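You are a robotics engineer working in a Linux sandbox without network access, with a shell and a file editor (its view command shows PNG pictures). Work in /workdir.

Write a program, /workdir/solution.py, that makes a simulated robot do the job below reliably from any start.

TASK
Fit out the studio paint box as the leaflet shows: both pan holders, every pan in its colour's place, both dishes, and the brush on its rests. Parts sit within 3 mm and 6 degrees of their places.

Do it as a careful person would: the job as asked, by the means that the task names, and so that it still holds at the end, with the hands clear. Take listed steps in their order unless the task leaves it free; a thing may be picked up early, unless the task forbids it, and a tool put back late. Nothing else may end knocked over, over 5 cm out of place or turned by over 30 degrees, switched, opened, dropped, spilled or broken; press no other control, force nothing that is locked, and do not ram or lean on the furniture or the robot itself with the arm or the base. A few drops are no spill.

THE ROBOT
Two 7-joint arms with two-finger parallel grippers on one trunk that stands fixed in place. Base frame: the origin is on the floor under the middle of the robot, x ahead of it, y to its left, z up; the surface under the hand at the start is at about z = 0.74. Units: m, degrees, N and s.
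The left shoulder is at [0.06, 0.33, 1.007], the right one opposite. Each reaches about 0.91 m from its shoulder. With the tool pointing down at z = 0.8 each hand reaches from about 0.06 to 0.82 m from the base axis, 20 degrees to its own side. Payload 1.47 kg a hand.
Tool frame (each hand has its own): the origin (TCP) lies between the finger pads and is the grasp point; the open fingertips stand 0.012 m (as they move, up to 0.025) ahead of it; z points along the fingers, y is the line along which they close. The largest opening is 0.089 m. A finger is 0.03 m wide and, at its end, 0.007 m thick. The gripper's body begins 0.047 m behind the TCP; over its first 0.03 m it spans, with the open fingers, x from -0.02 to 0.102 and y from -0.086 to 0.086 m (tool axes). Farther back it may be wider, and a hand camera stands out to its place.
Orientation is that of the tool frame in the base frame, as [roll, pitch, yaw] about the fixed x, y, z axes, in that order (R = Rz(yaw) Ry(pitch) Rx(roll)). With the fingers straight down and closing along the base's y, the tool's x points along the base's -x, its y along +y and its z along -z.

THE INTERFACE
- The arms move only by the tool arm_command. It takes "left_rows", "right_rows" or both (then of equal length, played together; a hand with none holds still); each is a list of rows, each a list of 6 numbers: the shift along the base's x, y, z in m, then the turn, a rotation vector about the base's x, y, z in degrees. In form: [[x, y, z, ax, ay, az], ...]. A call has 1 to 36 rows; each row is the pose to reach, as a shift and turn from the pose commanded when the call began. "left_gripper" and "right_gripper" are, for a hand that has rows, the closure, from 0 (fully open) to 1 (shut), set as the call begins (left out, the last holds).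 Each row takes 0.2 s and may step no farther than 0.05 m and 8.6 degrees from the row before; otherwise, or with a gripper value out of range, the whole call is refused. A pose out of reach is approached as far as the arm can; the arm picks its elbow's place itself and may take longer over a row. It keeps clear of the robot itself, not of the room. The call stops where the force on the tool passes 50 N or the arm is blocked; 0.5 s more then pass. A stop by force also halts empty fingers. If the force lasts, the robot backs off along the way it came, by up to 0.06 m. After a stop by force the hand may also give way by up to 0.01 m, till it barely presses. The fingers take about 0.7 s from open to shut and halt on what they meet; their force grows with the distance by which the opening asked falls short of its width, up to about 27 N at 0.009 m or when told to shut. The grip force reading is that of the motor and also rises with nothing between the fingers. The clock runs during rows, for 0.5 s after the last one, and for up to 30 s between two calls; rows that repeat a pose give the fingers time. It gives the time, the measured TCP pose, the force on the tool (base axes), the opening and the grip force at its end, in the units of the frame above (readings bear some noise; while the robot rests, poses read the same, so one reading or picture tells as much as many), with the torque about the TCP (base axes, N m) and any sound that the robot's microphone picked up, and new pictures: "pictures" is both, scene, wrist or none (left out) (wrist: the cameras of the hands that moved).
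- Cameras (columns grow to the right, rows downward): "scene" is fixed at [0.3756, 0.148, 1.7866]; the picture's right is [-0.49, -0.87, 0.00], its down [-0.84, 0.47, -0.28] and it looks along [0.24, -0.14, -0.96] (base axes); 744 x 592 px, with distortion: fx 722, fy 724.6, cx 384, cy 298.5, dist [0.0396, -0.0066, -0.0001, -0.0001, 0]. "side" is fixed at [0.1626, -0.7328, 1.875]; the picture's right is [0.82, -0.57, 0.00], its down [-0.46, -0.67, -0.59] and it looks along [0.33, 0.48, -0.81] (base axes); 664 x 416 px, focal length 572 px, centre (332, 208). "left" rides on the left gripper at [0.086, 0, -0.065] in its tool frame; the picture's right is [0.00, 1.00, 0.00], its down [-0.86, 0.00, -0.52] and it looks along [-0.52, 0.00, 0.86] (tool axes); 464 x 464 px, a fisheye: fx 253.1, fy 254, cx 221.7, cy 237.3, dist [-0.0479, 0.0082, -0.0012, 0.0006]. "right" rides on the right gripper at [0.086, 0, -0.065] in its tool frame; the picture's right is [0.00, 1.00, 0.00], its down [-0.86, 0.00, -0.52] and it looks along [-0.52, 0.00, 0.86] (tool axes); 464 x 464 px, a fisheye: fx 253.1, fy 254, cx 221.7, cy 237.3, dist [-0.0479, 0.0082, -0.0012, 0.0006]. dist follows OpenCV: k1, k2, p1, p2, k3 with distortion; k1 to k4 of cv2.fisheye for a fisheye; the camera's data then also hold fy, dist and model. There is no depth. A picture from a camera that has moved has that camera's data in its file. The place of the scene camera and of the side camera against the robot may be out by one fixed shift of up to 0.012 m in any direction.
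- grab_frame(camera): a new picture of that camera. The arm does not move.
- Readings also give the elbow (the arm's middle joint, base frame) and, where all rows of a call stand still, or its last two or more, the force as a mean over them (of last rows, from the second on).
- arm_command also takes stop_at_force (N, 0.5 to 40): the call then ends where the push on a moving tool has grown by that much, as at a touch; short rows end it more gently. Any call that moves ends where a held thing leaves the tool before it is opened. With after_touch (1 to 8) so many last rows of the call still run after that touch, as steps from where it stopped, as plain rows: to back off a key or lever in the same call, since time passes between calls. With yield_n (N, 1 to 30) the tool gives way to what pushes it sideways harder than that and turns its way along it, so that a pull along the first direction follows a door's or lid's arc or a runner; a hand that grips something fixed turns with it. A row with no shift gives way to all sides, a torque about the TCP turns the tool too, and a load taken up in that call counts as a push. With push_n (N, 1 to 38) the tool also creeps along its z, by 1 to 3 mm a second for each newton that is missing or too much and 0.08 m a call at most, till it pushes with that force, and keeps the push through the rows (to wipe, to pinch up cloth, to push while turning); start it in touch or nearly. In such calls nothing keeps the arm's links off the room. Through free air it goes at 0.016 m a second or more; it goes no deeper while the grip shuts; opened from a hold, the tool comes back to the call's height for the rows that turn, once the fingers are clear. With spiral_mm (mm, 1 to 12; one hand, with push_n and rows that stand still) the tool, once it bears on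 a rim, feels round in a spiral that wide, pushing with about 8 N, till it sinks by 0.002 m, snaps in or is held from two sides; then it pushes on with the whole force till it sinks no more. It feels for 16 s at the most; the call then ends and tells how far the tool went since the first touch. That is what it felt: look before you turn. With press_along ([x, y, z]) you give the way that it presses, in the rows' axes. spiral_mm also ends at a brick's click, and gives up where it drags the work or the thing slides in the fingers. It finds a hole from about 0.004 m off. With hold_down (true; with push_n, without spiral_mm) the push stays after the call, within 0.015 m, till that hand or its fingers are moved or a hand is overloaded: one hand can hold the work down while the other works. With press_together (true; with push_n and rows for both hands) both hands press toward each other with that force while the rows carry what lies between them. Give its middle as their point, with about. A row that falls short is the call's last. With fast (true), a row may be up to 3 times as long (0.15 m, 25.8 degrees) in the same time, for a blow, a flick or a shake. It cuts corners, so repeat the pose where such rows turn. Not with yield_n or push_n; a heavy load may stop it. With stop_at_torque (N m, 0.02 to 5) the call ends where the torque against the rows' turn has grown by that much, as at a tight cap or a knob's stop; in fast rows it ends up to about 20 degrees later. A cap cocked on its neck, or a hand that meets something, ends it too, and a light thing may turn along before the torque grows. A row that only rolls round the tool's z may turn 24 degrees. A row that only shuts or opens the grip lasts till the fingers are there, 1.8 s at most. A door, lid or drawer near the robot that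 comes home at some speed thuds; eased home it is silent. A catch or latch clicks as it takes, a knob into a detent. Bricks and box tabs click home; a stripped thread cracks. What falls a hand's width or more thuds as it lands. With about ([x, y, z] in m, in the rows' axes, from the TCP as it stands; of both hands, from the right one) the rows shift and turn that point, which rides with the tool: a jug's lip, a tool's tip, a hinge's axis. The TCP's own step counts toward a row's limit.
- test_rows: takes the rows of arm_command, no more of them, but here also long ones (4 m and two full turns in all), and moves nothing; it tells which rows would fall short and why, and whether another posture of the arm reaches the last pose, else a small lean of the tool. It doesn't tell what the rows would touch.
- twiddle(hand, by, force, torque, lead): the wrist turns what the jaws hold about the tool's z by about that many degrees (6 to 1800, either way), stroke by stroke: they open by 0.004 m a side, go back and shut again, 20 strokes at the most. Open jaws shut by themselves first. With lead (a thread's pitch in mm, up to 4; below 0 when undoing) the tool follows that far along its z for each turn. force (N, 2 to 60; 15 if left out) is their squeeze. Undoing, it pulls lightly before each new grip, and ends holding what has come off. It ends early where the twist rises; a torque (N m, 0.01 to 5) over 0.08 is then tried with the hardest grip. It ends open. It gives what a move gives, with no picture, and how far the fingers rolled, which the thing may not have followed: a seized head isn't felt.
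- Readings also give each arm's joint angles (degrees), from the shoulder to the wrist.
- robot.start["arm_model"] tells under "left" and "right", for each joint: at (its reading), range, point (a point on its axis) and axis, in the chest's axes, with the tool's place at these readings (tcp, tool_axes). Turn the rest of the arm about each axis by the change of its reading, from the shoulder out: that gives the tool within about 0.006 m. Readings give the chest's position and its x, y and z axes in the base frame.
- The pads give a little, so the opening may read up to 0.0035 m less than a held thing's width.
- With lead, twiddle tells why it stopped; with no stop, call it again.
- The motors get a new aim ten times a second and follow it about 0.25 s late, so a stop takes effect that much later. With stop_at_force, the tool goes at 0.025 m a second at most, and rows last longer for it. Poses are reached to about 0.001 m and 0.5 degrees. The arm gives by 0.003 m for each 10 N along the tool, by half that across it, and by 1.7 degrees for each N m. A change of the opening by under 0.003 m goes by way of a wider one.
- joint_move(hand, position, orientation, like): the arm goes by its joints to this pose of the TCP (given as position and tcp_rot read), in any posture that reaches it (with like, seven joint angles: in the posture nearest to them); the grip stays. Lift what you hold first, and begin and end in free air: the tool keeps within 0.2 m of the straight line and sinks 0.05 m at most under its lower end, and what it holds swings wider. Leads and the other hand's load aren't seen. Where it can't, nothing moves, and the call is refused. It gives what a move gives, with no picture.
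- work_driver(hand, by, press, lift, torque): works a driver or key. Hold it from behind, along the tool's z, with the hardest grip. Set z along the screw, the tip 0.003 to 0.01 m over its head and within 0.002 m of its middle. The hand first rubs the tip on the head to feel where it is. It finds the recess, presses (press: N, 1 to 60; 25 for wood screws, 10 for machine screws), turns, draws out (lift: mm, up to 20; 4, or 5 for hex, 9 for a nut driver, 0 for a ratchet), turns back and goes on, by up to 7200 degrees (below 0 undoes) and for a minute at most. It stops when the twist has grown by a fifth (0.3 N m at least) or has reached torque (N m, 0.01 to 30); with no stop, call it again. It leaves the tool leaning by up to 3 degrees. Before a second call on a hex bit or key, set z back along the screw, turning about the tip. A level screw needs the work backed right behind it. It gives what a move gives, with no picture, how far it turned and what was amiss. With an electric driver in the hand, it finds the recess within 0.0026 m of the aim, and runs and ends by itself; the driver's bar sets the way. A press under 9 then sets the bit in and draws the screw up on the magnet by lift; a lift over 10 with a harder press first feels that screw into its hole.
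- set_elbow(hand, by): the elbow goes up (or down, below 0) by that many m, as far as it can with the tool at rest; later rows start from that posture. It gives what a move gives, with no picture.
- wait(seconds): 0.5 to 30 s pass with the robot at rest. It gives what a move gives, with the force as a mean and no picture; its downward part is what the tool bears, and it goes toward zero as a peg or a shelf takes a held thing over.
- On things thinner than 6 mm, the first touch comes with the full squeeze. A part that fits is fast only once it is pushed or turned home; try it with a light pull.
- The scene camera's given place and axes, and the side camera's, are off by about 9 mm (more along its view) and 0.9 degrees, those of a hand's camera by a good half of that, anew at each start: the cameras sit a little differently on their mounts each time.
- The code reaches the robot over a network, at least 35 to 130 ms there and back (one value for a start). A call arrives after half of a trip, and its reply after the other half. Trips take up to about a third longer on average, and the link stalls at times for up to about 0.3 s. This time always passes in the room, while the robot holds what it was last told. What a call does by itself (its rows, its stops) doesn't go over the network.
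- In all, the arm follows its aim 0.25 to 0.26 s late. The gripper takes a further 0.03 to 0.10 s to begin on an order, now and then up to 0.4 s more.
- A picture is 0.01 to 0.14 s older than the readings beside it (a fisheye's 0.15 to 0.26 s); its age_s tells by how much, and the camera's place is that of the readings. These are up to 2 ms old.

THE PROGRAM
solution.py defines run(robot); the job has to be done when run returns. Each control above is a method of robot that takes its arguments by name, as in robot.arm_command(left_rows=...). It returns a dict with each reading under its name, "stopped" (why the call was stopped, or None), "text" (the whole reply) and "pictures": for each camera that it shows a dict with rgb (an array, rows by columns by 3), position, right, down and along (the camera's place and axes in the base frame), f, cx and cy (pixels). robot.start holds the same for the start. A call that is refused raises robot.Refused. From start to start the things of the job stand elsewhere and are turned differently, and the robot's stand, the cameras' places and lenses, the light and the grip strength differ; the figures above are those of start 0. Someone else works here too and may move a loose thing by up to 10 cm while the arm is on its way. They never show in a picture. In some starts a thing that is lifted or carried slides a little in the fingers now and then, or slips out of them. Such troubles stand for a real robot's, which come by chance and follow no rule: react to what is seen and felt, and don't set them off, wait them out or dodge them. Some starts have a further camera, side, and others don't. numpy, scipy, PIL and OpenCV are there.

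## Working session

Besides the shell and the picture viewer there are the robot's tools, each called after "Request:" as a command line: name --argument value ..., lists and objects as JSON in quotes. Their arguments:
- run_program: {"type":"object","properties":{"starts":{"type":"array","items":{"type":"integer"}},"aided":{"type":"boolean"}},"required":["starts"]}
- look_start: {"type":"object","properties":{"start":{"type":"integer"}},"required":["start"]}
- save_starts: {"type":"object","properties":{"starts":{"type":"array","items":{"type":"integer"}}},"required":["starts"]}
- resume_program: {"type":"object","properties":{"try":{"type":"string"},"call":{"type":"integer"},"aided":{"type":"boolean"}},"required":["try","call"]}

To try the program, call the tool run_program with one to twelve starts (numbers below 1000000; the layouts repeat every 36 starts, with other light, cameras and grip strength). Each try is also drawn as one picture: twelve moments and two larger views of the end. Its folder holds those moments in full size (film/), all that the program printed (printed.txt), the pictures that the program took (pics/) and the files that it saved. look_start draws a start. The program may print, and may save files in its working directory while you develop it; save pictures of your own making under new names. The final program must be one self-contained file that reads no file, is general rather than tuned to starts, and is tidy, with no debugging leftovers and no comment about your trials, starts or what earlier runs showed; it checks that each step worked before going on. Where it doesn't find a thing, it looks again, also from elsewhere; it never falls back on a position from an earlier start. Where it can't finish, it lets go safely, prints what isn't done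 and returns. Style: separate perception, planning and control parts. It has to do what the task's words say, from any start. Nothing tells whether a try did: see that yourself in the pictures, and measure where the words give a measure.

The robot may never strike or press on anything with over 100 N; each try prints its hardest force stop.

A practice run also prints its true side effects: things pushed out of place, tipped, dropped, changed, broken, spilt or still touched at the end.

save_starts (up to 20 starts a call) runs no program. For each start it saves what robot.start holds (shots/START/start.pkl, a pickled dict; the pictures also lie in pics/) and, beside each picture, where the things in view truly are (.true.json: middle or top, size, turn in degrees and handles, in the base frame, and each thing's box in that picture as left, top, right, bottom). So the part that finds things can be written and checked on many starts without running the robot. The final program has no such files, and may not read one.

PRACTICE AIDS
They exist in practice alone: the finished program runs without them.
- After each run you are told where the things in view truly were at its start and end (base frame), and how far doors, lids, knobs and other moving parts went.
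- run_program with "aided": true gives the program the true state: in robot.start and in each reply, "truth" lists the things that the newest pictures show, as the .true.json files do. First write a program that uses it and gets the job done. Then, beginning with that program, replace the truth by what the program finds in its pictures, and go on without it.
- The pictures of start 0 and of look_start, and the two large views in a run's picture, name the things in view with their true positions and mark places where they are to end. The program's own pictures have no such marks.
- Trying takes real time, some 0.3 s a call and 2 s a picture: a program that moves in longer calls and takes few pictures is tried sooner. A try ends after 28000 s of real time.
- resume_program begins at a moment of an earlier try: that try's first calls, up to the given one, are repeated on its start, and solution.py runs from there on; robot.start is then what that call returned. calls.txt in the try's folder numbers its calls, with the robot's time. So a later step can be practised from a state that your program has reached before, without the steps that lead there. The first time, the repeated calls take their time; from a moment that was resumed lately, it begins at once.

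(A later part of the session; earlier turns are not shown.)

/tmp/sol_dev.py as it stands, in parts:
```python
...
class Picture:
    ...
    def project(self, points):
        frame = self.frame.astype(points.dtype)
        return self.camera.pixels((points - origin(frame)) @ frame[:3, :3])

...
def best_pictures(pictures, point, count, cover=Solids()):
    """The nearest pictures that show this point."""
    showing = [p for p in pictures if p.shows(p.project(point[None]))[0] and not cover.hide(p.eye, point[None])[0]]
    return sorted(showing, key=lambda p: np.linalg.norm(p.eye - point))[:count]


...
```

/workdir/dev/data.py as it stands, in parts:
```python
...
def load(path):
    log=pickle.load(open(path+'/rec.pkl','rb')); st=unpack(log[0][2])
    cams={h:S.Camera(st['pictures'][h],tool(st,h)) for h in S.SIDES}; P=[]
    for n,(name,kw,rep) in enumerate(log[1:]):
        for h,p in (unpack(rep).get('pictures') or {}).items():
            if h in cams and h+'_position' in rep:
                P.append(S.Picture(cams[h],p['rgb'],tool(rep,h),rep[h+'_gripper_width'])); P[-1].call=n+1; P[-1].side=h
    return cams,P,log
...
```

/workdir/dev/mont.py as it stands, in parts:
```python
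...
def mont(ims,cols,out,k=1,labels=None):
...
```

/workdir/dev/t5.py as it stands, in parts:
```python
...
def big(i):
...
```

```bash
cd /workdir && cat src/24_find.py src/26_pans.py
```

```text
# ----------------------------------------------------------------------------------------------
# Perception: the large things, found by their colours
# ----------------------------------------------------------------------------------------------

def balance_colours(camera, pictures):
    """Scale a camera's channels so that the table, which fills most of its pictures, reads 1."""
    values = np.concatenate([p.rgb[camera.mask(p.opening) > 0][::37] for p in pictures if p.camera is camera])
    lightness = values.sum(1, dtype=float)
    camera.balance = (1 / np.median(values[lightness > np.median(lightness)], 0)).astype(np.float32)


def mosaic(pictures, points, layer=lambda picture: picture.image, focus=4):
    """What the pictures show at these points, the near and steep views counting most."""
    points = points.astype(np.float32)
    total, weight = 0.0, 1e-9
    for picture in pictures:
        pixels, sight = picture.project(points), picture.eye.astype(np.float32) - points
        share = picture.shows(pixels) * (0.25 * sight[..., 2] / np.einsum("...i,...i", sight, sight)) ** focus
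        total = total + sample(layer(picture), pixels) * share[..., None]
        weight = weight + share
    return total / weight[..., None]


def hue_mask(colours, red, blue):
    """Where the ratios of red and of blue to green lie within these bounds."""
    green = colours[..., 1] + 1e-3
    r, b = colours[..., 0] / green, colours[..., 2] / green
    return ((red[0] < r) & (r < red[1]) & (blue[0] < b) & (b < blue[1]) & (green > 0.05)).astype(np.float32)


HUES = {"box": ((1.1, 1.6), (0.72, 1.05)), "mat": ((0.6, 0.94), (1.02, 1.2)), "holder": ((0.9, 1.05), (1.13, 1.5)),
        "brush": ((1.1, 1.6), (0.0, 0.65)), "table": ((0.93, 1.07), (0.92, 1.07)), "print": ((1.25, 2.0), (0.7, 1.1))}


class Chart:
    """A grid over the table, for pictures from straight above; rows run along x."""

    def __init__(self, cell):
        self.cell = cell
        self.xy = np.stack(np.meshgrid(np.arange(0.2, 1.0, cell), np.arange(-0.72, 0.72, cell), indexing="ij"), -1)

    def points(self, z):
        return np.concatenate([self.xy, np.full(self.xy.shape[:2] + (1,), z)], -1)

    def footprint(self, solids):
        mask = np.zeros(self.xy.shape[:2], np.uint8)
        for corners in solids.corners():
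            cells = np.round((corners[:, :2] - self.xy[0, 0]) / self.cell)[:, ::-1].astype(np.int32)
            cv2.fillConvexPoly(mask, cv2.convexHull(cells), 1)
        return mask

    def best_rectangle(self, mask, size, border):
        """The place and yaw where a rectangle holds most of the mask, with least of it just outside."""
        reach = int((np.hypot(*size[:2]) / 2 + border) / self.cell)
        x, y = np.mgrid[-reach:reach + 1, -reach:reach + 1] * self.cell
        best = -np.inf, None, None
        for yaw in np.arange(0, 180, 4.0):
            c, s = np.cos(np.radians(yaw)), np.sin(np.radians(yaw))
            outside = np.maximum(np.abs(c * x + s * y) - size[0] / 2, np.abs(c * y - s * x) - size[1] / 2)
            inner, outer = outside < 0, (outside >= 0) & (outside < border)
            response = cv2.filter2D(mask, -1, inner / inner.sum() - outer / outer.sum(), borderType=cv2.BORDER_CONSTANT)
            if response.max() > best[0]:
                best = response.max(), self.xy.reshape(-1, 2)[response.argmax()], yaw
        return best


def find_box(pictures, table):
    chart = Chart(4 * MM)
    top = table + BOX.size[2]
    wood = hue_mask(mosaic(pictures, chart.points(top)), *HUES["box"])
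    cover, place, yaw = chart.best_rectangle(wood, BOX.size, 16 * MM)
    if cover < 0.45:
        return None
    frames = level(*place, top, yaw + np.array([0, 180]))
    score = EdgeScore(best_pictures(pictures, origin(frames[0]), 8), width=2.5)
    frames, scores = score.climb(BOX.edges, frames, 4 * MM, 2, SLIDING)
    return Thing(BOX, frames[scores.argmax()], scores.max())


def calibrate(cameras, pictures, box):
    """Fit the cameras' mounts and the box's pose together, trying the box either way round."""
    views = [p for camera in cameras
             for p in best_pictures([p for p in pictures if p.camera is camera], box.position, 9)]
    outline = Shape("outline", BOX.size / MM, Edges.outline(rectangle(*BOX.size[:2] / MM), 0), Solids())
    frame, _ = fit(outline, box.frame, views, LEVEL, (16, 12, 8, 5, 3), cameras=cameras)
    frames = frame @ spin(2, np.array([0, 180]))
    frame = frames[EdgeScore(views, width=1.8)(BOX.edges, frames).argmax()]
    box.frame, box.quality = fit(BOX, frame, views, LEVEL, (3, 2, 1.5, 1.5), cameras=cameras)


def find_mats(pictures, table):
    chart = Chart(4 * MM)
    top = table + MAT.size[2]
    colours = mosaic(pictures, chart.points(top))
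    mask = np.maximum(hue_mask(colours, *HUES["mat"]), hue_mask(colours, *HUES["holder"]))
    mats = []
    while True:
        cover, place, yaw = chart.best_rectangle(mask, MAT.size, 16 * MM)
        if cover < 0.5:
            return mats
        guess = level(*place, top - MAT.size[2] / 2, yaw)
        views = best_pictures(pictures, origin(guess), 8)
        frames, _ = EdgeScore(views, width=2.5).climb(MAT.edges, guess[None], 5 * MM, 2, SLIDING, count=100)
        mats.append(Thing(MAT, *fit(MAT, frames[0], views, SLIDING)))
        mask[chart.footprint(mats[-1].solids) > 0] = 0


def find_leaflet(pictures, table):
    """Slide the board's plane away from the robot until its two large brown panels appear on it."""
    cell = 6 * MM
    depths, sideways, heights = np.arange(0.6, 1.0, cell), np.arange(-0.5, 0.5, cell), np.arange(0, 0.13, cell)
    boards = level(depths, 0, table, -90)
    u, v = np.meshgrid(sideways, heights)
    points = transform(boards @ LEAFLET_SLOPE, np.c_[u.ravel(), v.ravel(), 0 * u.ravel()])
    brown = mosaic(pictures, points, lambda p: hue_mask(p.image, *HUES["print"])[..., None].repeat(2, 2), focus=2)
    u, v = np.meshgrid(np.arange(-35, 36) * cell / MM, heights / MM)
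    panels = sum((x0 < u) & (u < x1) & (y0 < v) & (v < y1) for x0, x1, y0, y1 in LEAFLET_PANELS).astype(np.float32)
    fits = np.array([cv2.matchTemplate(layer, panels - panels.mean(), cv2.TM_CCORR)[0]
                     for layer in brown[..., 0].reshape(len(depths), len(heights), -1).astype(np.float32)])
    i, j = np.unravel_index(fits.argmax(), fits.shape)
    frame = boards[i] @ pose([sideways[j + 35], 0, 0])
    views = best_pictures(pictures, origin(frame @ LEAFLET_SLOPE @ pose([0.05, 0.06, 0])), 6)
    frames, _ = EdgeScore(views, width=3).climb(LEAFLET.edges, frame[None], 6 * MM, 2, SLIDING, count=150)
    leaflet = Thing(LEAFLET, *fit(LEAFLET, frames[0], views, SLIDING, (5, 3, 2)))
    return leaflet if leaflet.quality > 0.3 else None


def find_long_thing(shapes, hue, pictures, scene, count):
    """Holders or the brush: long patches of their colour, each then matched in every way it can lie."""
    chart = Chart(3 * MM)
    hidden = chart.footprint(scene.leaflet.solids) > 0
    masks = {z: hue_mask(mosaic(pictures, chart.points(z)), *HUES[hue]) * ~hidden
             for z in scene.table + np.array([12, 25]) * MM}
    found = []
    for _ in range(count + 1):
        cover, place, yaw, z = max((*chart.best_rectangle(mask, shapes[-1].size, 12 * MM), z) for z, mask in masks.items())
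        if cover < 0.2 or len(found) == count:
            break
        views = best_pictures(pictures, np.r_[place, z], 5)
        thing = max((match_long_thing(shape, level(*place, z, yaw), views) for shape in shapes), key=lambda t: t.quality)
        if thing.quality > 0.4:
            found.append(thing)
        for mask in masks.values():
            mask[chart.footprint(shapes[-1].solids.at(level(*place, z, yaw)).grown(8 * MM)) > 0] = 0
    return found


def match_long_thing(shape, guess, views):
    along, aside, lift, flip = grid(np.arange(-12, 13, 4) * MM, np.arange(-9, 10, 3) * MM, np.arange(-14, 9, 3.5) * MM,
                                    [0, 180] if shape is BRUSH else [0])
    frames = guess @ pose(np.c_[along, aside, lift]) @ spin(2, flip)
    rough, fine = EdgeScore(views, width=2.2), EdgeScore(views)
    frames = frames[np.argsort(-rough(shape.edges, frames))[:8]]
    frames, _ = rough.climb(shape.edges, frames, 2 * MM, 1.5, rounds=3, count=25)
    frames, scores = fine.climb(shape.edges, frames, 1 * MM, 0.8, rounds=3, count=25)
    frame, _ = fit(shape, frames[scores.argmax()], views, FREE)
    return Thing(shape, shape.edges.facing(frame, origin(frame) + UP), fine(shape.edges, frame))


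def find_clutter(pictures, table, known):
    """Whatever else covers a wide patch of the table, or is no table at all, as low and high blocks."""
    chart = Chart(6 * MM)
    colours = mosaic(pictures, chart.points(table + 5 * MM))
    other = (hue_mask(colours, *HUES["table"]) == 0) & (chart.footprint(known.grown(8 * MM)) == 0)
    other = cv2.morphologyEx(other.astype(np.uint8), cv2.MORPH_CLOSE, np.ones((2, 2)))
    other &= cv2.dilate(cv2.morphologyEx(other, cv2.MORPH_OPEN, np.ones((7, 7))), np.ones((7, 7)))
    spans = []
    for mask, height in ((other, 12), (cv2.erode(other, np.ones((5, 5))), 45)):
        for x, row in zip(chart.xy[::2, 0, 0] / MM, mask[::2]):
            ends = (np.flatnonzero(np.diff(np.r_[0, row, 0])) - 0.5) * chart.cell + chart.xy[0, 0, 1]
            spans += [(x - 6, x + 6, y0, y1, 0, height) for y0, y1 in ends.reshape(-1, 2) / MM]
    return Solids.spanning(*spans).at(level(0, 0, table))


# ----------------------------------------------------------------------------------------------
# Perception: pans and dishes, found where edges show that nothing known explains
# ----------------------------------------------------------------------------------------------

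def unexplained_edges(picture, known):
    image = np.log(cv2.GaussianBlur(picture.image, (0, 0), 1.0) + 0.1)
    slope = np.sqrt(sum(cv2.Sobel(image, -1, *way) ** 2 for way in ((1, 0), (0, 1))).mean(2)) / 8
    strength = np.clip((slope - 0.015) / 0.045, 0, 1)
    for thing in known:
        outline = Edges.join(*[Edges.block(2 * half / MM).at(frame).split(30 * MM)
                               for frame, half in zip(thing.shape.solids.frames, thing.shape.solids.halves)])
        for edges in (thing.shape.edges, outline):
            pixels, _ = draw_edges(edges, thing.frame[None], picture)
            cv2.polylines(strength, np.round(pixels[0]).astype(np.int32), False, 0, 5)
    return strength[..., None].repeat(2, 2)


class Novelty:
    """A chart of unexplained edges at a few heights, and the blobs and rings that stand out in it."""

    def __init__(self, pictures, scene, known):
        self.chart = Chart(2.5 * MM)
        self.heights = scene.table + np.array([8, 18, 28]) * MM
        points = np.stack([self.chart.points(z) for z in self.heights])
        layers = mosaic(pictures, points, lambda p: unexplained_edges(p, known), focus=3)
        self.layers = layers[..., 0].astype(np.float32)
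        self.open = self.chart.footprint(Solids.join([scene.leaflet.solids, scene.clutter.grown(-2 * MM)])) == 0

    def _peaks(self, responses, least, most):
        best = np.max(responses, 0) * self.open
        rows, columns = np.nonzero((best > least) & (best == cv2.dilate(best, np.ones((9, 9)))))
        order = np.argsort(-best[rows, columns])[:most]
        return [np.r_[self.chart.xy[r, c], self.heights[np.argmax(responses, 0)[r, c]]]
                for r, c in zip(rows[order], columns[order])]

    def blobs(self):
        responses = []
        for layer in self.layers:
            smooth = cv2.GaussianBlur(layer, (0, 0), 8 * MM / self.chart.cell)
            xx, xy, yy = (cv2.Sobel(smooth, -1, *way) for way in ((2, 0), (1, 1), (0, 2)))
            responses.append(-(xx + yy) / 2 - np.hypot((xx - yy) / 2, xy))
        return self._peaks(responses, 0.012, 45)

    def rings(self):
        radius = np.hypot(*np.mgrid[-18:19, -18:19]) * self.chart.cell - DISH.size[0] / 2
        rim, outside = np.abs(radius + 2 * MM) < 4 * MM, np.abs(radius - 13 * MM) < 4 * MM
        return self._peaks([cv2.filter2D(layer, -1, rim / rim.sum() - outside / outside.sum()) for layer in self.layers],
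                           0.15, 6)


def search(shape, frames, rough, fine, keep=5):
    """The best matches that can be reached from these guesses, with their scores."""
    frames = frames[np.argsort(-rough(shape.edges, frames))[:keep]]
    frames, _ = rough.climb(shape.edges, frames, 1.2 * MM, 7, rounds=3, count=30)
    return fine.climb(shape.edges, frames, 0.7 * MM, 4, rounds=4, count=30)


def match_dish(place, pictures, scene):
    views = best_pictures(pictures, place, 5)
    x, y, z = grid(np.arange(-10, 11, 2.5) * MM, np.arange(-10, 11, 2.5) * MM, np.arange(11, 30, 3) * MM)
    fine = EdgeScore(views)
    frames, scores = search(DISH, level(place[0] + x, place[1] + y, scene.table + z), EdgeScore(views, 2.0), fine)
    frame, _ = fit(DISH, frames[scores.argmax()], views, FREE[:5])
    return Thing(DISH, frame, fine(DISH.edges, frame))


def pan_guesses(shape, place, floors):
    """Ways in which a pan can rest near a place: on any face, and leaning where there is a step."""
    lies = [(0, 0, 0), (0, 90, 0), (0, -90, 0), (90, 0, 0), (-90, 0, 0)]
    rests = [(lie, floor) for lie in lies for floor in floors]
    if len(floors) > 1:
        rests += [(lie, floor) for lie in ((25, 0, 0), (-25, 0, 0), (0, 33, 0), (0, -33, 0)) for floor in floors[:-1]]
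    x, y, yaw = grid(np.arange(-6, 7, 3) * MM, np.arange(-6, 7, 3) * MM, np.arange(0, 180, 15))
    lying = [(pose(turn=lie), floor) for lie, floor in rests]
    return np.concatenate([level(place[0] + x, place[1] + y, floor + depth_below(shape, lie), yaw) @ lie
                           for lie, floor in lying])


def depth_below(shape, frame):
    """How far a shape's body reaches below its origin at this pose."""
    return np.abs(frame[..., 2, :3]) @ shape.size / 2


def match_pan(place, pictures, scene, cover):
    views = best_pictures(pictures, place, 5, cover.near(place, 0.15))
    rough, fine = EdgeScore(views, 2.0), EdgeScore(views)
    found = []
    for shape in PANS:
        frames, scores = search(shape, pan_guesses(shape, place, scene.floors(place, 18 * MM)), rough, fine, keep=8)
        found.append(Thing(shape, frames[scores.argmax()], scores.max()))
    return found
```

```bash
cd /workdir && cat src/30_reach.py src/40_control.py; for f in data collect hook fake t2 t5 t6; do echo "#### $f"; cat dev/$f.py; done
```

```text
# ----------------------------------------------------------------------------------------------
# Planning: what the arms can reach
# ----------------------------------------------------------------------------------------------

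def tool_pose(position, yaw, tilt=0.0):
    """Fingers down; yaw 0 has the camera on the robot's side, and a tilt over 0 raises it."""
    return pose(position) @ spin(2, yaw) @ spin(1, 180.0 + np.asarray(tilt))


class Reach:
    """One arm with its elbow up: which tool poses suit it, and how it turns between them."""

    STRETCH_MARGIN = 10 * MM
    NEAREST_WRIST = 0.2
    LEAST_BEND = 14.0
    MOST_TWIST = 138.0

    def __init__(self, model, chest):
        points, axes = np.array(model["point"]) + chest, np.array(model["axis"])
        along = np.array(model["tool_axes"])[2]
        self.shoulder = points[1]
        self.upper = np.linalg.norm(points[3] - points[1])
        self.fore = np.linalg.norm(points[5] - points[3])
        self.skew = np.arccos(abs(unit(points[5] - points[3]) @ axes[4]))
        to_tool = model["tcp"] + chest - points[5]
        self.length = to_tool @ along
        self.offset = np.linalg.norm(to_tool - self.length * along)
        self.signs = np.sign(axes[0][2]), -np.sign(axes[6] @ along)

    def bearing(self, position):
        d = position - self.shoulder
        return np.degrees(np.arctan2(d[..., 1], d[..., 0]))

    def posture(self, tools):
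        """The wrist's place and distance from the shoulder, its bend, and the last joint's twist."""
        along = tools[..., :3, 2]
        back = origin(tools) - self.length * along
        forearm = unit((origin(tools) - self.shoulder) * [1, 1, 0]) + UP * 0.5
        for _ in range(5):
            outward = unit(forearm - along * dot(forearm, along)[..., None])
            wrist = back - self.offset * outward
            d = wrist - self.shoulder
            span = np.linalg.norm(d, axis=-1)
            cosine = (span ** 2 + self.fore ** 2 - self.upper ** 2) / (2 * span * self.fore)
            slope = np.arcsin(d[..., 2] / span) - np.arccos(np.clip(cosine, -1, 1)) - self.skew
            forearm = unit(d * [1, 1, 0]) * np.cos(slope)[..., None] + UP * np.sin(slope)[..., None]
        bend = np.degrees(np.arccos(np.clip(dot(forearm, along), -1, 1)))
        upward = unit(d * [1, 1, 0]) * -np.sin(slope)[..., None] + UP * np.cos(slope)[..., None]
        bend = np.where(dot(along, upward) < 0, bend, -bend)
        x = tools[..., :3, 0]
        twist = np.degrees(np.arctan2(dot(np.cross(x, outward), along), dot(x, outward)))
        return wrist, span, bend, twist

    def strain(self, tools):
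        """0 for an easy pose, about 1 near a limit, and infinite beyond it."""
        wrist, span, bend, twist = self.posture(tools)
        slack = np.stack([(self.upper + self.fore - self.STRETCH_MARGIN - span) / 0.015,
                          (span - self.NEAREST_WRIST) / 0.04,
                          (bend - self.LEAST_BEND) / 12,
                          (self.MOST_TWIST - np.abs(twist)) / 30,
                          (wrist[..., 2] - origin(tools)[..., 2] - 0.07) / 0.04])
        return np.where(slack.min(0) < 0, np.inf, np.sum(np.maximum(1 - slack, 0) ** 2, 0))

    def _coordinates(self, tool):
        tilt = turn_between(-UP, tool[:3, 2])
        yaw = yaw_of(pose(turn=-tilt) @ tool)
        return np.r_[origin(tool), tilt, wrap(yaw - self.bearing(origin(tool)))]

    def between(self, start, goal):
        """Closely spaced poses on a straight line, turning the way that the last joint allows."""
        a, b = self._coordinates(start), self._coordinates(goal)
        count = 2 + int(max(np.linalg.norm(b[:3] - a[:3]) / 0.008, np.abs(b[3:] - a[3:]).max() / 3))
        c = np.linspace(a, b, count)
        yaw = c[:, 6] + self.bearing(c[:, :3]) + 180
        return nudge(tool_pose(c[:, :3], yaw), turn=c[:, 3:6])

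    def joints_like(self, tool):
        """Rough joint angles of the elbow-up posture at a pose."""
        _, _, bend, twist = self.posture(tool)
        return [float(v) for v in (self.signs[0] * self.bearing(origin(tool)), 0, 0, 110, 0, bend,
                                   self.signs[1] * twist)]


# ----------------------------------------------------------------------------------------------
# Control
# ----------------------------------------------------------------------------------------------

class Trouble(Exception):
    """A step did not go as planned."""


class Arm:
    """Turns paths into calls for one arm, and keeps its newest readings."""

    ROW_TURN = 7.0
    MOST_ROWS = 20

    def __init__(self, robot, side):
        self.robot, self.side = robot, side
        self._read(robot.start)
        self.reach = Reach(robot.start["arm_model"][side], np.array(robot.start["chest position"]))
        self.camera = Camera(robot.start["pictures"][side], self.tool)

    def _read(self, reply):
        self.tool = pose(reply[self.side + "_position"])
        self.tool[:3, :3] = Rotation.from_euler("xyz", reply[self.side + "_tcp_rot"], degrees=True).as_matrix()
        self.opening = reply[self.side + "_gripper_width"]
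        self.joints = reply[self.side + "_joint angles"]
        return reply

    def _rows(self, tools):
        tools = np.asarray(tools)
        return np.c_[origin(tools) - origin(self.tool), turn_of(tools @ inverse(self.tool))].tolist()

    def _command(self, tools, opening=None, **options):
        options[self.side + "_rows"] = self._rows(tools)
        if opening is not None:
            options[self.side + "_gripper"] = closure_for(opening)
        return self._read(self.robot.arm_command(**options))

    def _spaced(self, path, step):
        """Poses along a path, one a row, slowing down toward its end."""
        path = np.concatenate([[self.tool], path])
        shifts = np.diff(origin(path), axis=0)
        turns = turn_of(path[1:] @ inverse(path[:-1]))
        rows = np.maximum(np.linalg.norm(shifts, axis=1) / step, np.linalg.norm(turns, axis=1) / self.ROW_TURN)
        along = np.r_[0, np.cumsum(rows + 1e-9)]
        ease = min(0.4, along[-1] / 3)
        marks = np.r_[np.linspace(0, along[-1] - ease, int(along[-1] - ease) + 2)[1:], along[-1]]
        leg = np.clip(np.searchsorted(along, marks) - 1, 0, len(rows) - 1)
        share = ((marks - along[leg]) / np.diff(along)[leg])[:, None]
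        return nudge(path[leg], shifts[leg] * share, turns[leg] * share)

    def follow(self, path, step=40 * MM, opening=None):
        """Go along closely spaced poses to the last one."""
        tools = self._spaced(path, step)
        for part in np.array_split(tools, (len(tools) - 1) // self.MOST_ROWS + 1):
            reply = self._command(part, opening)
            if reply["stopped"] or np.linalg.norm(origin(part[-1]) - origin(self.tool)) > 6 * MM:
                raise Trouble(f"the {self.side} hand stopped short: {reply['stopped'] or 'out of reach'}")

    def swing(self, tool):
        """Go by the joints to the elbow-up posture at this pose."""
        angles = Rotation.from_matrix(tool[:3, :3]).as_euler("xyz", degrees=True)
        self._read(self.robot.joint_move(hand=self.side, position=origin(tool).tolist(),
                                         orientation=angles.tolist(), like=self.reach.joints_like(tool)))

    def photograph(self):
        reply = self._command([self.tool], pictures="wrist")
        return Picture(self.camera, reply["pictures"][self.side]["rgb"], self.tool, self.opening)


#### data
import pickle, glob, json, sys, numpy as np, cv2, importlib.util, os
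sys.path.insert(0,'/workdir/dev')
from mont import mont
def module():
    src=''.join(open(f).read() for f in sorted(glob.glob('/workdir/src/*.py')))
    open('/tmp/sol_dev.py','w').write(src)
    spec=importlib.util.spec_from_file_location('sol_dev','/tmp/sol_dev.py'); m=importlib.util.module_from_spec(spec); sys.modules['sol_dev']=m; spec.loader.exec_module(m); return m
S=module()
def unpack(rep):
    rep=dict(rep)
    if rep.get('pictures'): rep['pictures']={k:dict(v,rgb=cv2.imdecode(v['rgb'],1)) for k,v in rep['pictures'].items()}
    return rep
def tool(rep,h):
    T=S.pose(rep[h+'_position']); T[:3,:3]=S.Rotation.from_euler('xyz',rep[h+'_tcp_rot'],degrees=True).as_matrix(); return T
def load(path):
    log=pickle.load(open(path+'/rec.pkl','rb')); st=unpack(log[0][2])
    cams={h:S.Camera(st['pictures'][h],tool(st,h)) for h in S.SIDES}; P=[]
    for n,(name,kw,rep) in enumerate(log[1:]):
        for h,p in (unpack(rep).get('pictures') or {}).items():
            if h in cams and h+'_position' in rep:
                P.append(S.Picture(cams[h],p['rgb'],tool(rep,h),rep[h+'_gripper_width'])); P[-1].call=n+1; P[-1].side=h
    return cams,P,log
def surveydir(i): return sorted(glob.glob(f'/workdir/data/start{i}'))[-1]
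def truth(i):
    T={}
    for f in glob.glob(f'/workdir/shots/{i}/pics/*.true.json'):
        for t in json.load(open(f))['things']: T[t['name']]=t
    return T
def bgr(a,gain=1): return np.clip(a*gain,0,255).astype(np.uint8)[:,:,::-1].copy()
#### collect
def view_pose(camera, target, yaw, tilt, distance):
    tools = tool_pose(np.zeros(3), yaw, tilt)
    sight = camera.mount[:3, :3] @ np.array([0, -0.26, 0.966])
    offset = origin(camera.mount) + sight * np.asarray(distance)[..., None]
    return nudge(tools, target - (tools[..., :3, :3] @ offset[..., None])[..., 0])


def best_view(arm, target, yaw, tilt, distance):
    dyaw, dtilt, back = grid(np.arange(-60, 61, 10), np.arange(-10, 31, 5), [0, 0.03, 0.06, 0.09])
    inward = unit((arm.reach.shoulder - target) * [1, 1, 0])
    tools = view_pose(arm.camera, target + back[:, None] * inward, yaw + dyaw, np.clip(tilt + dtilt, -20, 35), distance)
    cost = arm.reach.strain(tools) + (dyaw / 40) ** 2 + (dtilt / 15) ** 2 + (back / 0.05) ** 2
    return tools[np.argmin(cost)] if np.isfinite(cost.min()) else None


def run(robot):
    arms = [Arm(robot, s) for s in SIDES]
    box = [t for t in robot.start["truth"] if "box" in t["name"]]
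    parks = [tool_pose([0.33, 0.48 * s, 0.98], 180 + 20 * s) for s in (1, -1)]
    for arm, park in zip(arms, parks):
        arm.swing(park)
    for arm, park, s in zip(arms, parks, (1, -1)):
        for x, tilt, ys in ((0.41, 0, (0.5, 0.3, 0.1)), (0.6, 10, (0.1, 0.3, 0.5)), (0.79, 22, (0.5, 0.3, 0.1))):
            for y in ys:
                target = np.array([x, y * s, 0.745])
                tool = best_view(arm, target, 180 + arm.reach.bearing(target), tilt, 0.24)
                arm.follow(arm.reach.between(arm.tool, tool))
                arm.photograph()
        target = np.array(box[0]["centre"] if box else [0.55, 0, 0.755])
        for yaw, tilt in ((0, -15), (70, 5), (105, 20), (0, 25), (-70, 5), (-105, 20)):
            tool = best_view(arm, target, 180 + arm.reach.bearing(target) + yaw, tilt, 0.19)
            if tool is None:
                print("no view", yaw)
                continue
            arm.follow(arm.reach.between(arm.tool, tool))
            arm.photograph()
        arm.follow(arm.reach.between(arm.tool, park))
#### hook


# ---- dev hook (not part of the final program) ----
import pickle as _pickle, time as _time, traceback as _tb


class _Recorder:
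    def __init__(self, robot):
        self._robot, self.Refused, self.start, self.log = robot, robot.Refused, robot.start, []
        self.log.append(("start", {}, self._pack(robot.start)))

    @staticmethod
    def _pack(reply):
        reply = dict(reply)
        if reply.get("pictures"):
            reply["pictures"] = {k: dict(v, rgb=cv2.imencode(".png", v["rgb"])[1]) for k, v in reply["pictures"].items()}
        return reply

    def __getattr__(self, name):
        def call(**kw):
            try:
                reply = getattr(self._robot, name)(**kw)
            except self.Refused as e:
                self.log.append((name, kw, {"refused": str(e)}))
                raise
            self.log.append((name, kw, self._pack(reply)))
            return reply
        return call


_plain_run = run


def run(robot):
    rec = _Recorder(robot)
    t0, c0 = _time.time(), _time.process_time()
    try:
        _plain_run(rec)
    except Exception:
        print(_tb.format_exc())
    _pickle.dump(rec.log, open("rec.pkl", "wb"))
    print("calls %d real %.0fs cpu %.0fs" % (len(rec.log), _time.time() - t0, _time.process_time() - c0))
#### fake
"""Kinematic stand-in for dry runs of motion code."""
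import pickle, numpy as np, sys
sys.path.insert(0,'/workdir')
import solution as S
class Fake:
    class Refused(Exception): pass
    def __init__(s,i):
        s.start=pickle.load(open(f'/workdir/shots/{i}/start.pkl','rb')); s.st=dict(s.start)
        import json; s.start['truth']=json.load(open(f'/workdir/shots/{i}/pics/000_scene.true.json'))['things']
    def joint_move(s,hand,position,orientation,like):
        s.st=dict(s.st); s.st[hand+'_position']=position; s.st[hand+'_tcp_rot']=orientation; return s.st
    def arm_command(s,**k):
        s.st=dict(s.st)
        for h in S.SIDES:
            if h+'_rows' in k:
                r=np.array([[0]*6]+k[h+'_rows']); d=np.diff(r,axis=0)
                assert np.linalg.norm(d[:,:3],axis=1).max()<.05 and np.linalg.norm(d[:,3:],axis=1).max()<8.6,d
                s.st[h+'_position']=np.array(s.st[h+'_position'])+r[-1,:3]
                s.st[h+'_tcp_rot']=(S.Rotation.from_rotvec(r[-1,3:],degrees=True)*S.Rotation.from_euler('xyz',s.st[h+'_tcp_rot'],degrees=True)).as_euler('xyz',degrees=True)
                if 'pictures' in k and len(sys.argv)>2: print(h,np.round(s.st[h+'_position'],3),np.round(s.st[h+'_tcp_rot']))
        return s.st
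S._plain_run(Fake(int(sys.argv[1])))
#### t2
from data import *
import time
def ids(): return sorted(int(d[19:]) for d in glob.glob('/workdir/data/start*'))
def prep(i,verbose=False):
    cams,P,log=load(surveydir(i)); T=truth(i)
    for c in cams.values(): S.balance_colours(c,P)
    t=time.time(); m0=[c.mount for c in cams.values()]
    box=S.find_box(P[:9]+P[15:24],0.74); b0=box.frame; q0=box.quality
    S.calibrate(list(cams.values()),P,box)
    tb=T['studio paint box']
    if verbose: print(i,'first',np.round((S.origin(b0)-tb['centre'])[:2]*1000,1),round(S.wrap(S.yaw_of(b0)-tb['yaw'])),round(q0,2),'cal',np.round((box.position-tb['centre'])*1000,1),round(S.wrap(S.yaw_of(box.frame)-tb['yaw']),1),round(box.quality,2),
      [np.round(np.r_[S.origin(S.inverse(a)@c.mount)*1000,S.turn_of(S.inverse(a)@c.mount)],1).tolist() for a,c in zip(m0,cams.values())],'%.1fs'%(time.time()-t))
    return cams,P,box,T
if __name__=='__main__':
    for i in ids(): prep(i,True)
#### t5
from t2 import *
from types import SimpleNamespace as NS
def big(i):
    f=f'/workdir/data/start{i}/big.pkl'
    cams,P,box,T=prep(i); table=box.position[2]-.018
    if os.path.exists(f):
        d=pickle.load(open(f,'rb'))
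    else:
        mats=S.find_mats(P,table); L=S.find_leaflet(P,table); sc=NS(leaflet=L,table=table)
        H=S.find_long_thing(S.HOLDERS,'holder',P,sc,2); B=S.find_long_thing([S.BRUSH],'brush',P,sc,1)
        d=[(t.shape.name,t.frame) for t in mats+[L]+H+B]; pickle.dump(d,open(f,'wb'))
    sh={s.name:s for s in (S.MAT,S.LEAFLET,S.BRUSH)+S.HOLDERS}; th=[S.Thing(sh[n],f) for n,f in d]
    mats,L,H,B=th[:2],th[2],th[3:5],th[5]
    mid=S.level(*((H[0].position+H[1].position)/2)[:2],table+.014,S.yaw_of(H[0].frame))
    stands=[S.Thing(S.STRIP,mid@S.pose([x,0,0])) for x in (-.06,.06)]+[S.Thing(S.CRADLE,S.level(*B.position[:2],table+.009,S.yaw_of(B.frame)))]
    sc=NS(table=table,box=box,mats=mats,leaflet=L,holders=H,brush=B,stands=stands)
    sc.clutter=S.find_clutter(P,table,S.Solids.join([t.solids for t in [box,L]+mats]))
    return P,sc,T
if __name__=='__main__':
    ims=[]
    for i in ids():
        P,sc,T=big(i); print(i,np.round(sc.brush.position*1000,1),round(S.yaw_of(sc.brush.frame),1),round(S.lean_of(sc.brush.frame),1),len(sc.clutter))
        if i in (9,6,19,4,29,26):
            t=time.time(); l=S.find_blobs(P,sc,[sc.box,sc.brush]+sc.mats+sc.holders+sc.stands); print(time.time()-t)
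            im=bgr(np.repeat(l.max(0)[...,None],3,2)*400); ch=S.Chart(.0025)
            im[...,2]=np.maximum(im[...,2],ch.footprint(S.Solids.join([sc.clutter,sc.leaflet.solids]))*90)
            for t in T.values():
                if t['name'].endswith('pan'): cv2.circle(im,tuple(np.round((np.array(t['centre'][:2])-ch.xy[0,0])/.0025).astype(int)[::-1].tolist()),10,(0,255,0))
            ims.append(im[::-1,::-1].copy())
    mont(ims,2,'/workdir/v/a.png',1.5)
#### t6
from t5 import *
def floors(sc):
    def f(place,r):
        s=S.Solids.join([t.solids for t in sc.mats+[sc.box]]); tops=s.corners()[...,2].max(1)
        pts=np.c_[np.tile(place[:2],(len(s),1)),tops]; d=np.diag(s.distances(pts))
        return np.unique(np.round(np.r_[sc.table,tops[d<r]],4))
    return f
if __name__=='__main__':
  for i in [int(a) for a in sys.argv[1:]] or ids():
    P,sc,T=big(i); sc.floors=floors(sc); t=time.time()
    N=S.Novelty(P,sc,[sc.box,sc.brush]+sc.mats+sc.holders+sc.stands)
    D=[S.match_dish(p,P,sc) for p in N.rings()]
    print(i,'brush',np.round(sc.brush.position*1000,1),round(S.yaw_of(sc.brush.frame),1),round(S.lean_of(sc.brush.frame),1),'dishes',[(np.round(d.position*1000).tolist(),round(S.lean_of(d.frame)),round(float(d.quality),2)) for d in D])
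    D=sorted(D,key=lambda d:-d.quality)[:2]
    B=[b for b in N.blobs() if all(np.linalg.norm((b-d.position)[:2])>.03 for d in D)]; cover=S.Solids.join([t.solids for t in [sc.box,sc.leaflet]+sc.holders+D])
    good=[];other=[];seen=set()
    for b in B:
        r=S.match_pan(b,P,sc,cover); r.sort(key=lambda t:-t.quality); a=r[0]
        n=min((t for t in T.values() if t['name'].endswith('pan')),key=lambda t:np.linalg.norm(a.position-t['centre']))
        e=(a.position-n['centre'])*1000+[0,0,1]
        if np.linalg.norm(e)<15:
            seen.add(n['name']); ok=a.shape.name in n['name'] and np.abs(e).max()<1.6 and abs(S.lean_of(a.frame)-n['tilt'])<8 and (abs(S.wrap(S.yaw_of(a.frame)-n['yaw'],180))<4 or n['tilt']>60)
            if ok: good.append('%d/%d'%(a.quality*100,r[1].quality*100))
            else: print('   BAD',n['name'],a.shape.name,np.round(e,1),'lean',round(S.lean_of(a.frame)),n['tilt'],'yaw',round(S.wrap(S.yaw_of(a.frame)-n['yaw'],180)),'q %.2f %.2f'%(a.quality,r[1].quality))
        else: other.append((round(a.quality*100),a.shape.name[0],np.round(a.position*1000).astype(int).tolist(),round(S.lean_of(a.frame))))
    other.sort(reverse=True); print('   good',' '.join(good),'missed',[n for n in T if n.endswith('pan') and n not in seen]); print('   other',len(other),other[:5],'%.1fs'%(time.time()-t))
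```

View /workdir/start0/pics/000_scene.png

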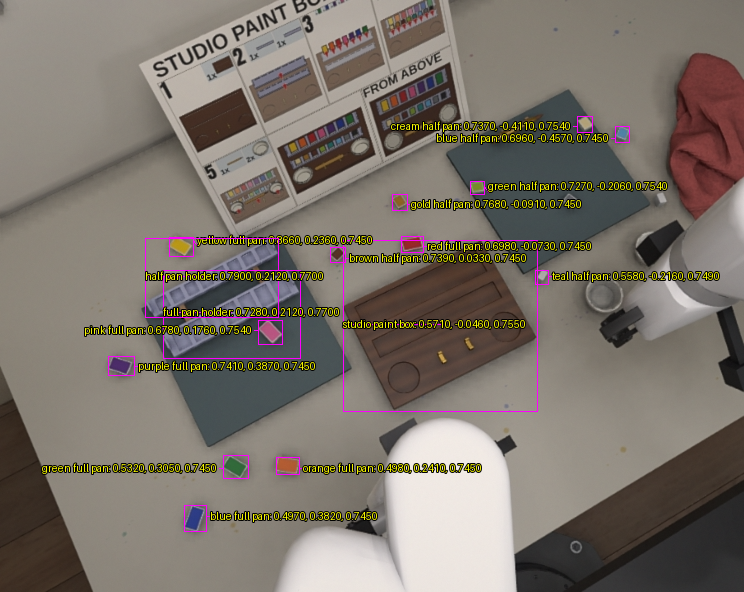

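```bash
cd /workdir && cat dev/mont.py && python -c "
import json
for t in json.load(open('shots/0/pics/000_scene.true.json'))['things'][:5]: print(t)
for t in json.load(open('shots/0/pics/000_scene.true.json'))['things']:
    if 'teal' in t['name']: print(t)
" && cat > dev/t7.py <<'E'
from t5 import *
def crop(p,c,r=24,k=4):
    u=p.project(c[None])[0]; M=np.array([[k,0,r*k-k*u[0]],[0,k,r*k-k*u[1]]],np.float32)
    return cv2.warpAffine(bgr(p.image*150),M,(2*r*k,2*r*k),flags=cv2.INTER_CUBIC),M
if __name__=='__main__':
    P,sc,T=big(int(sys.argv[1])); ims=[]
    for n,t in T.items():
        if n.endswith('pan'):
            c=np.array(t['centre'])-[0,0,.001]
            V=S.best_pictures(P,c,3)
            for p in V+[V[-1]]*(3-len(V)):
                im,M=crop(p,c,22,3); cv2.putText(im,'%s %d %d'%(n[:6],np.linalg.norm(p.eye-c)*1000,t['tilt']),(2,10),0,.4,(0,255,255)); ims.append(im)
    mont(ims,9,'/workdir/v/a.png',1)
E
cd dev && python t7.py 0
```

```text
import sys,cv2,numpy as np
def mont(ims,cols,out,k=1,labels=None):
    ims=[cv2.resize(i,None,fx=k,fy=k,interpolation=cv2.INTER_CUBIC) if k!=1 else i.copy() for i in ims]
    H=max(i.shape[0] for i in ims);W=max(i.shape[1] for i in ims)
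    rows=(len(ims)+cols-1)//cols
    c=np.zeros((rows*H,cols*W,3),np.uint8)
    for n,i in enumerate(ims):
        if i.ndim==2: i=cv2.cvtColor(i,cv2.COLOR_GRAY2BGR)
        y,x=n//cols*H,n%cols*W; c[y:y+i.shape[0],x:x+i.shape[1]]=i
        if labels: cv2.putText(c,str(labels[n]),(x+4,y+16),0,0.55,(0,255,255),1,cv2.LINE_AA)
    cv2.imwrite(out,c)
if __name__=='__main__':
    out,cols,k=sys.argv[1],int(sys.argv[2]),float(sys.argv[3]); fs=sys.argv[4:]
    mont([cv2.imread(f) for f in fs],cols,out,k,[f.split('/')[-1][:-4] for f in fs])
{'name': 'studio paint box', 'centre': [0.571, -0.046, 0.755], 'size': [0.232, 0.168, 0.03], 'yaw': -93.0, 'tilt': 0, 'foot_top_z': [0.74, 0.77], 'box': [343, 240, 537, 411]}
{'name': 'full pan holder', 'centre': [0.728, 0.212, 0.77], 'size': [0.2, 0.038, 0.022], 'yaw': -90.0, 'tilt': 0, 'foot_top_z': [0.759, 0.781], 'box': [163, 270, 300, 358]}
{'name': 'yellow full pan', 'centre': [0.866, 0.236, 0.745], 'size': [0.019, 0.03, 0.01], 'yaw': -59.0, 'tilt': 0, 'foot_top_z': [0.74, 0.75], 'box': [169, 237, 193, 256]}
{'name': 'orange full pan', 'centre': [0.498, 0.241, 0.745], 'size': [0.019, 0.03, 0.01], 'yaw': -38.0, 'tilt': 0, 'foot_top_z': [0.74, 0.75], 'box': [276, 457, 299, 474]}
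{'name': 'red full pan', 'centre': [0.698, -0.073, 0.745], 'size': [0.019, 0.03, 0.01], 'yaw': -17.0, 'tilt': 0, 'foot_top_z': [0.74, 0.75], 'box': [401, 236, 423, 252]}
{'name': 'teal half pan', 'centre': [0.558, -0.216, 0.749], 'size': [0.016, 0.019, 0.01], 'yaw': 118.0, 'tilt': 90, 'foot_top_z': [0.74, 0.759], 'box': [535, 270, 548, 284]}
```

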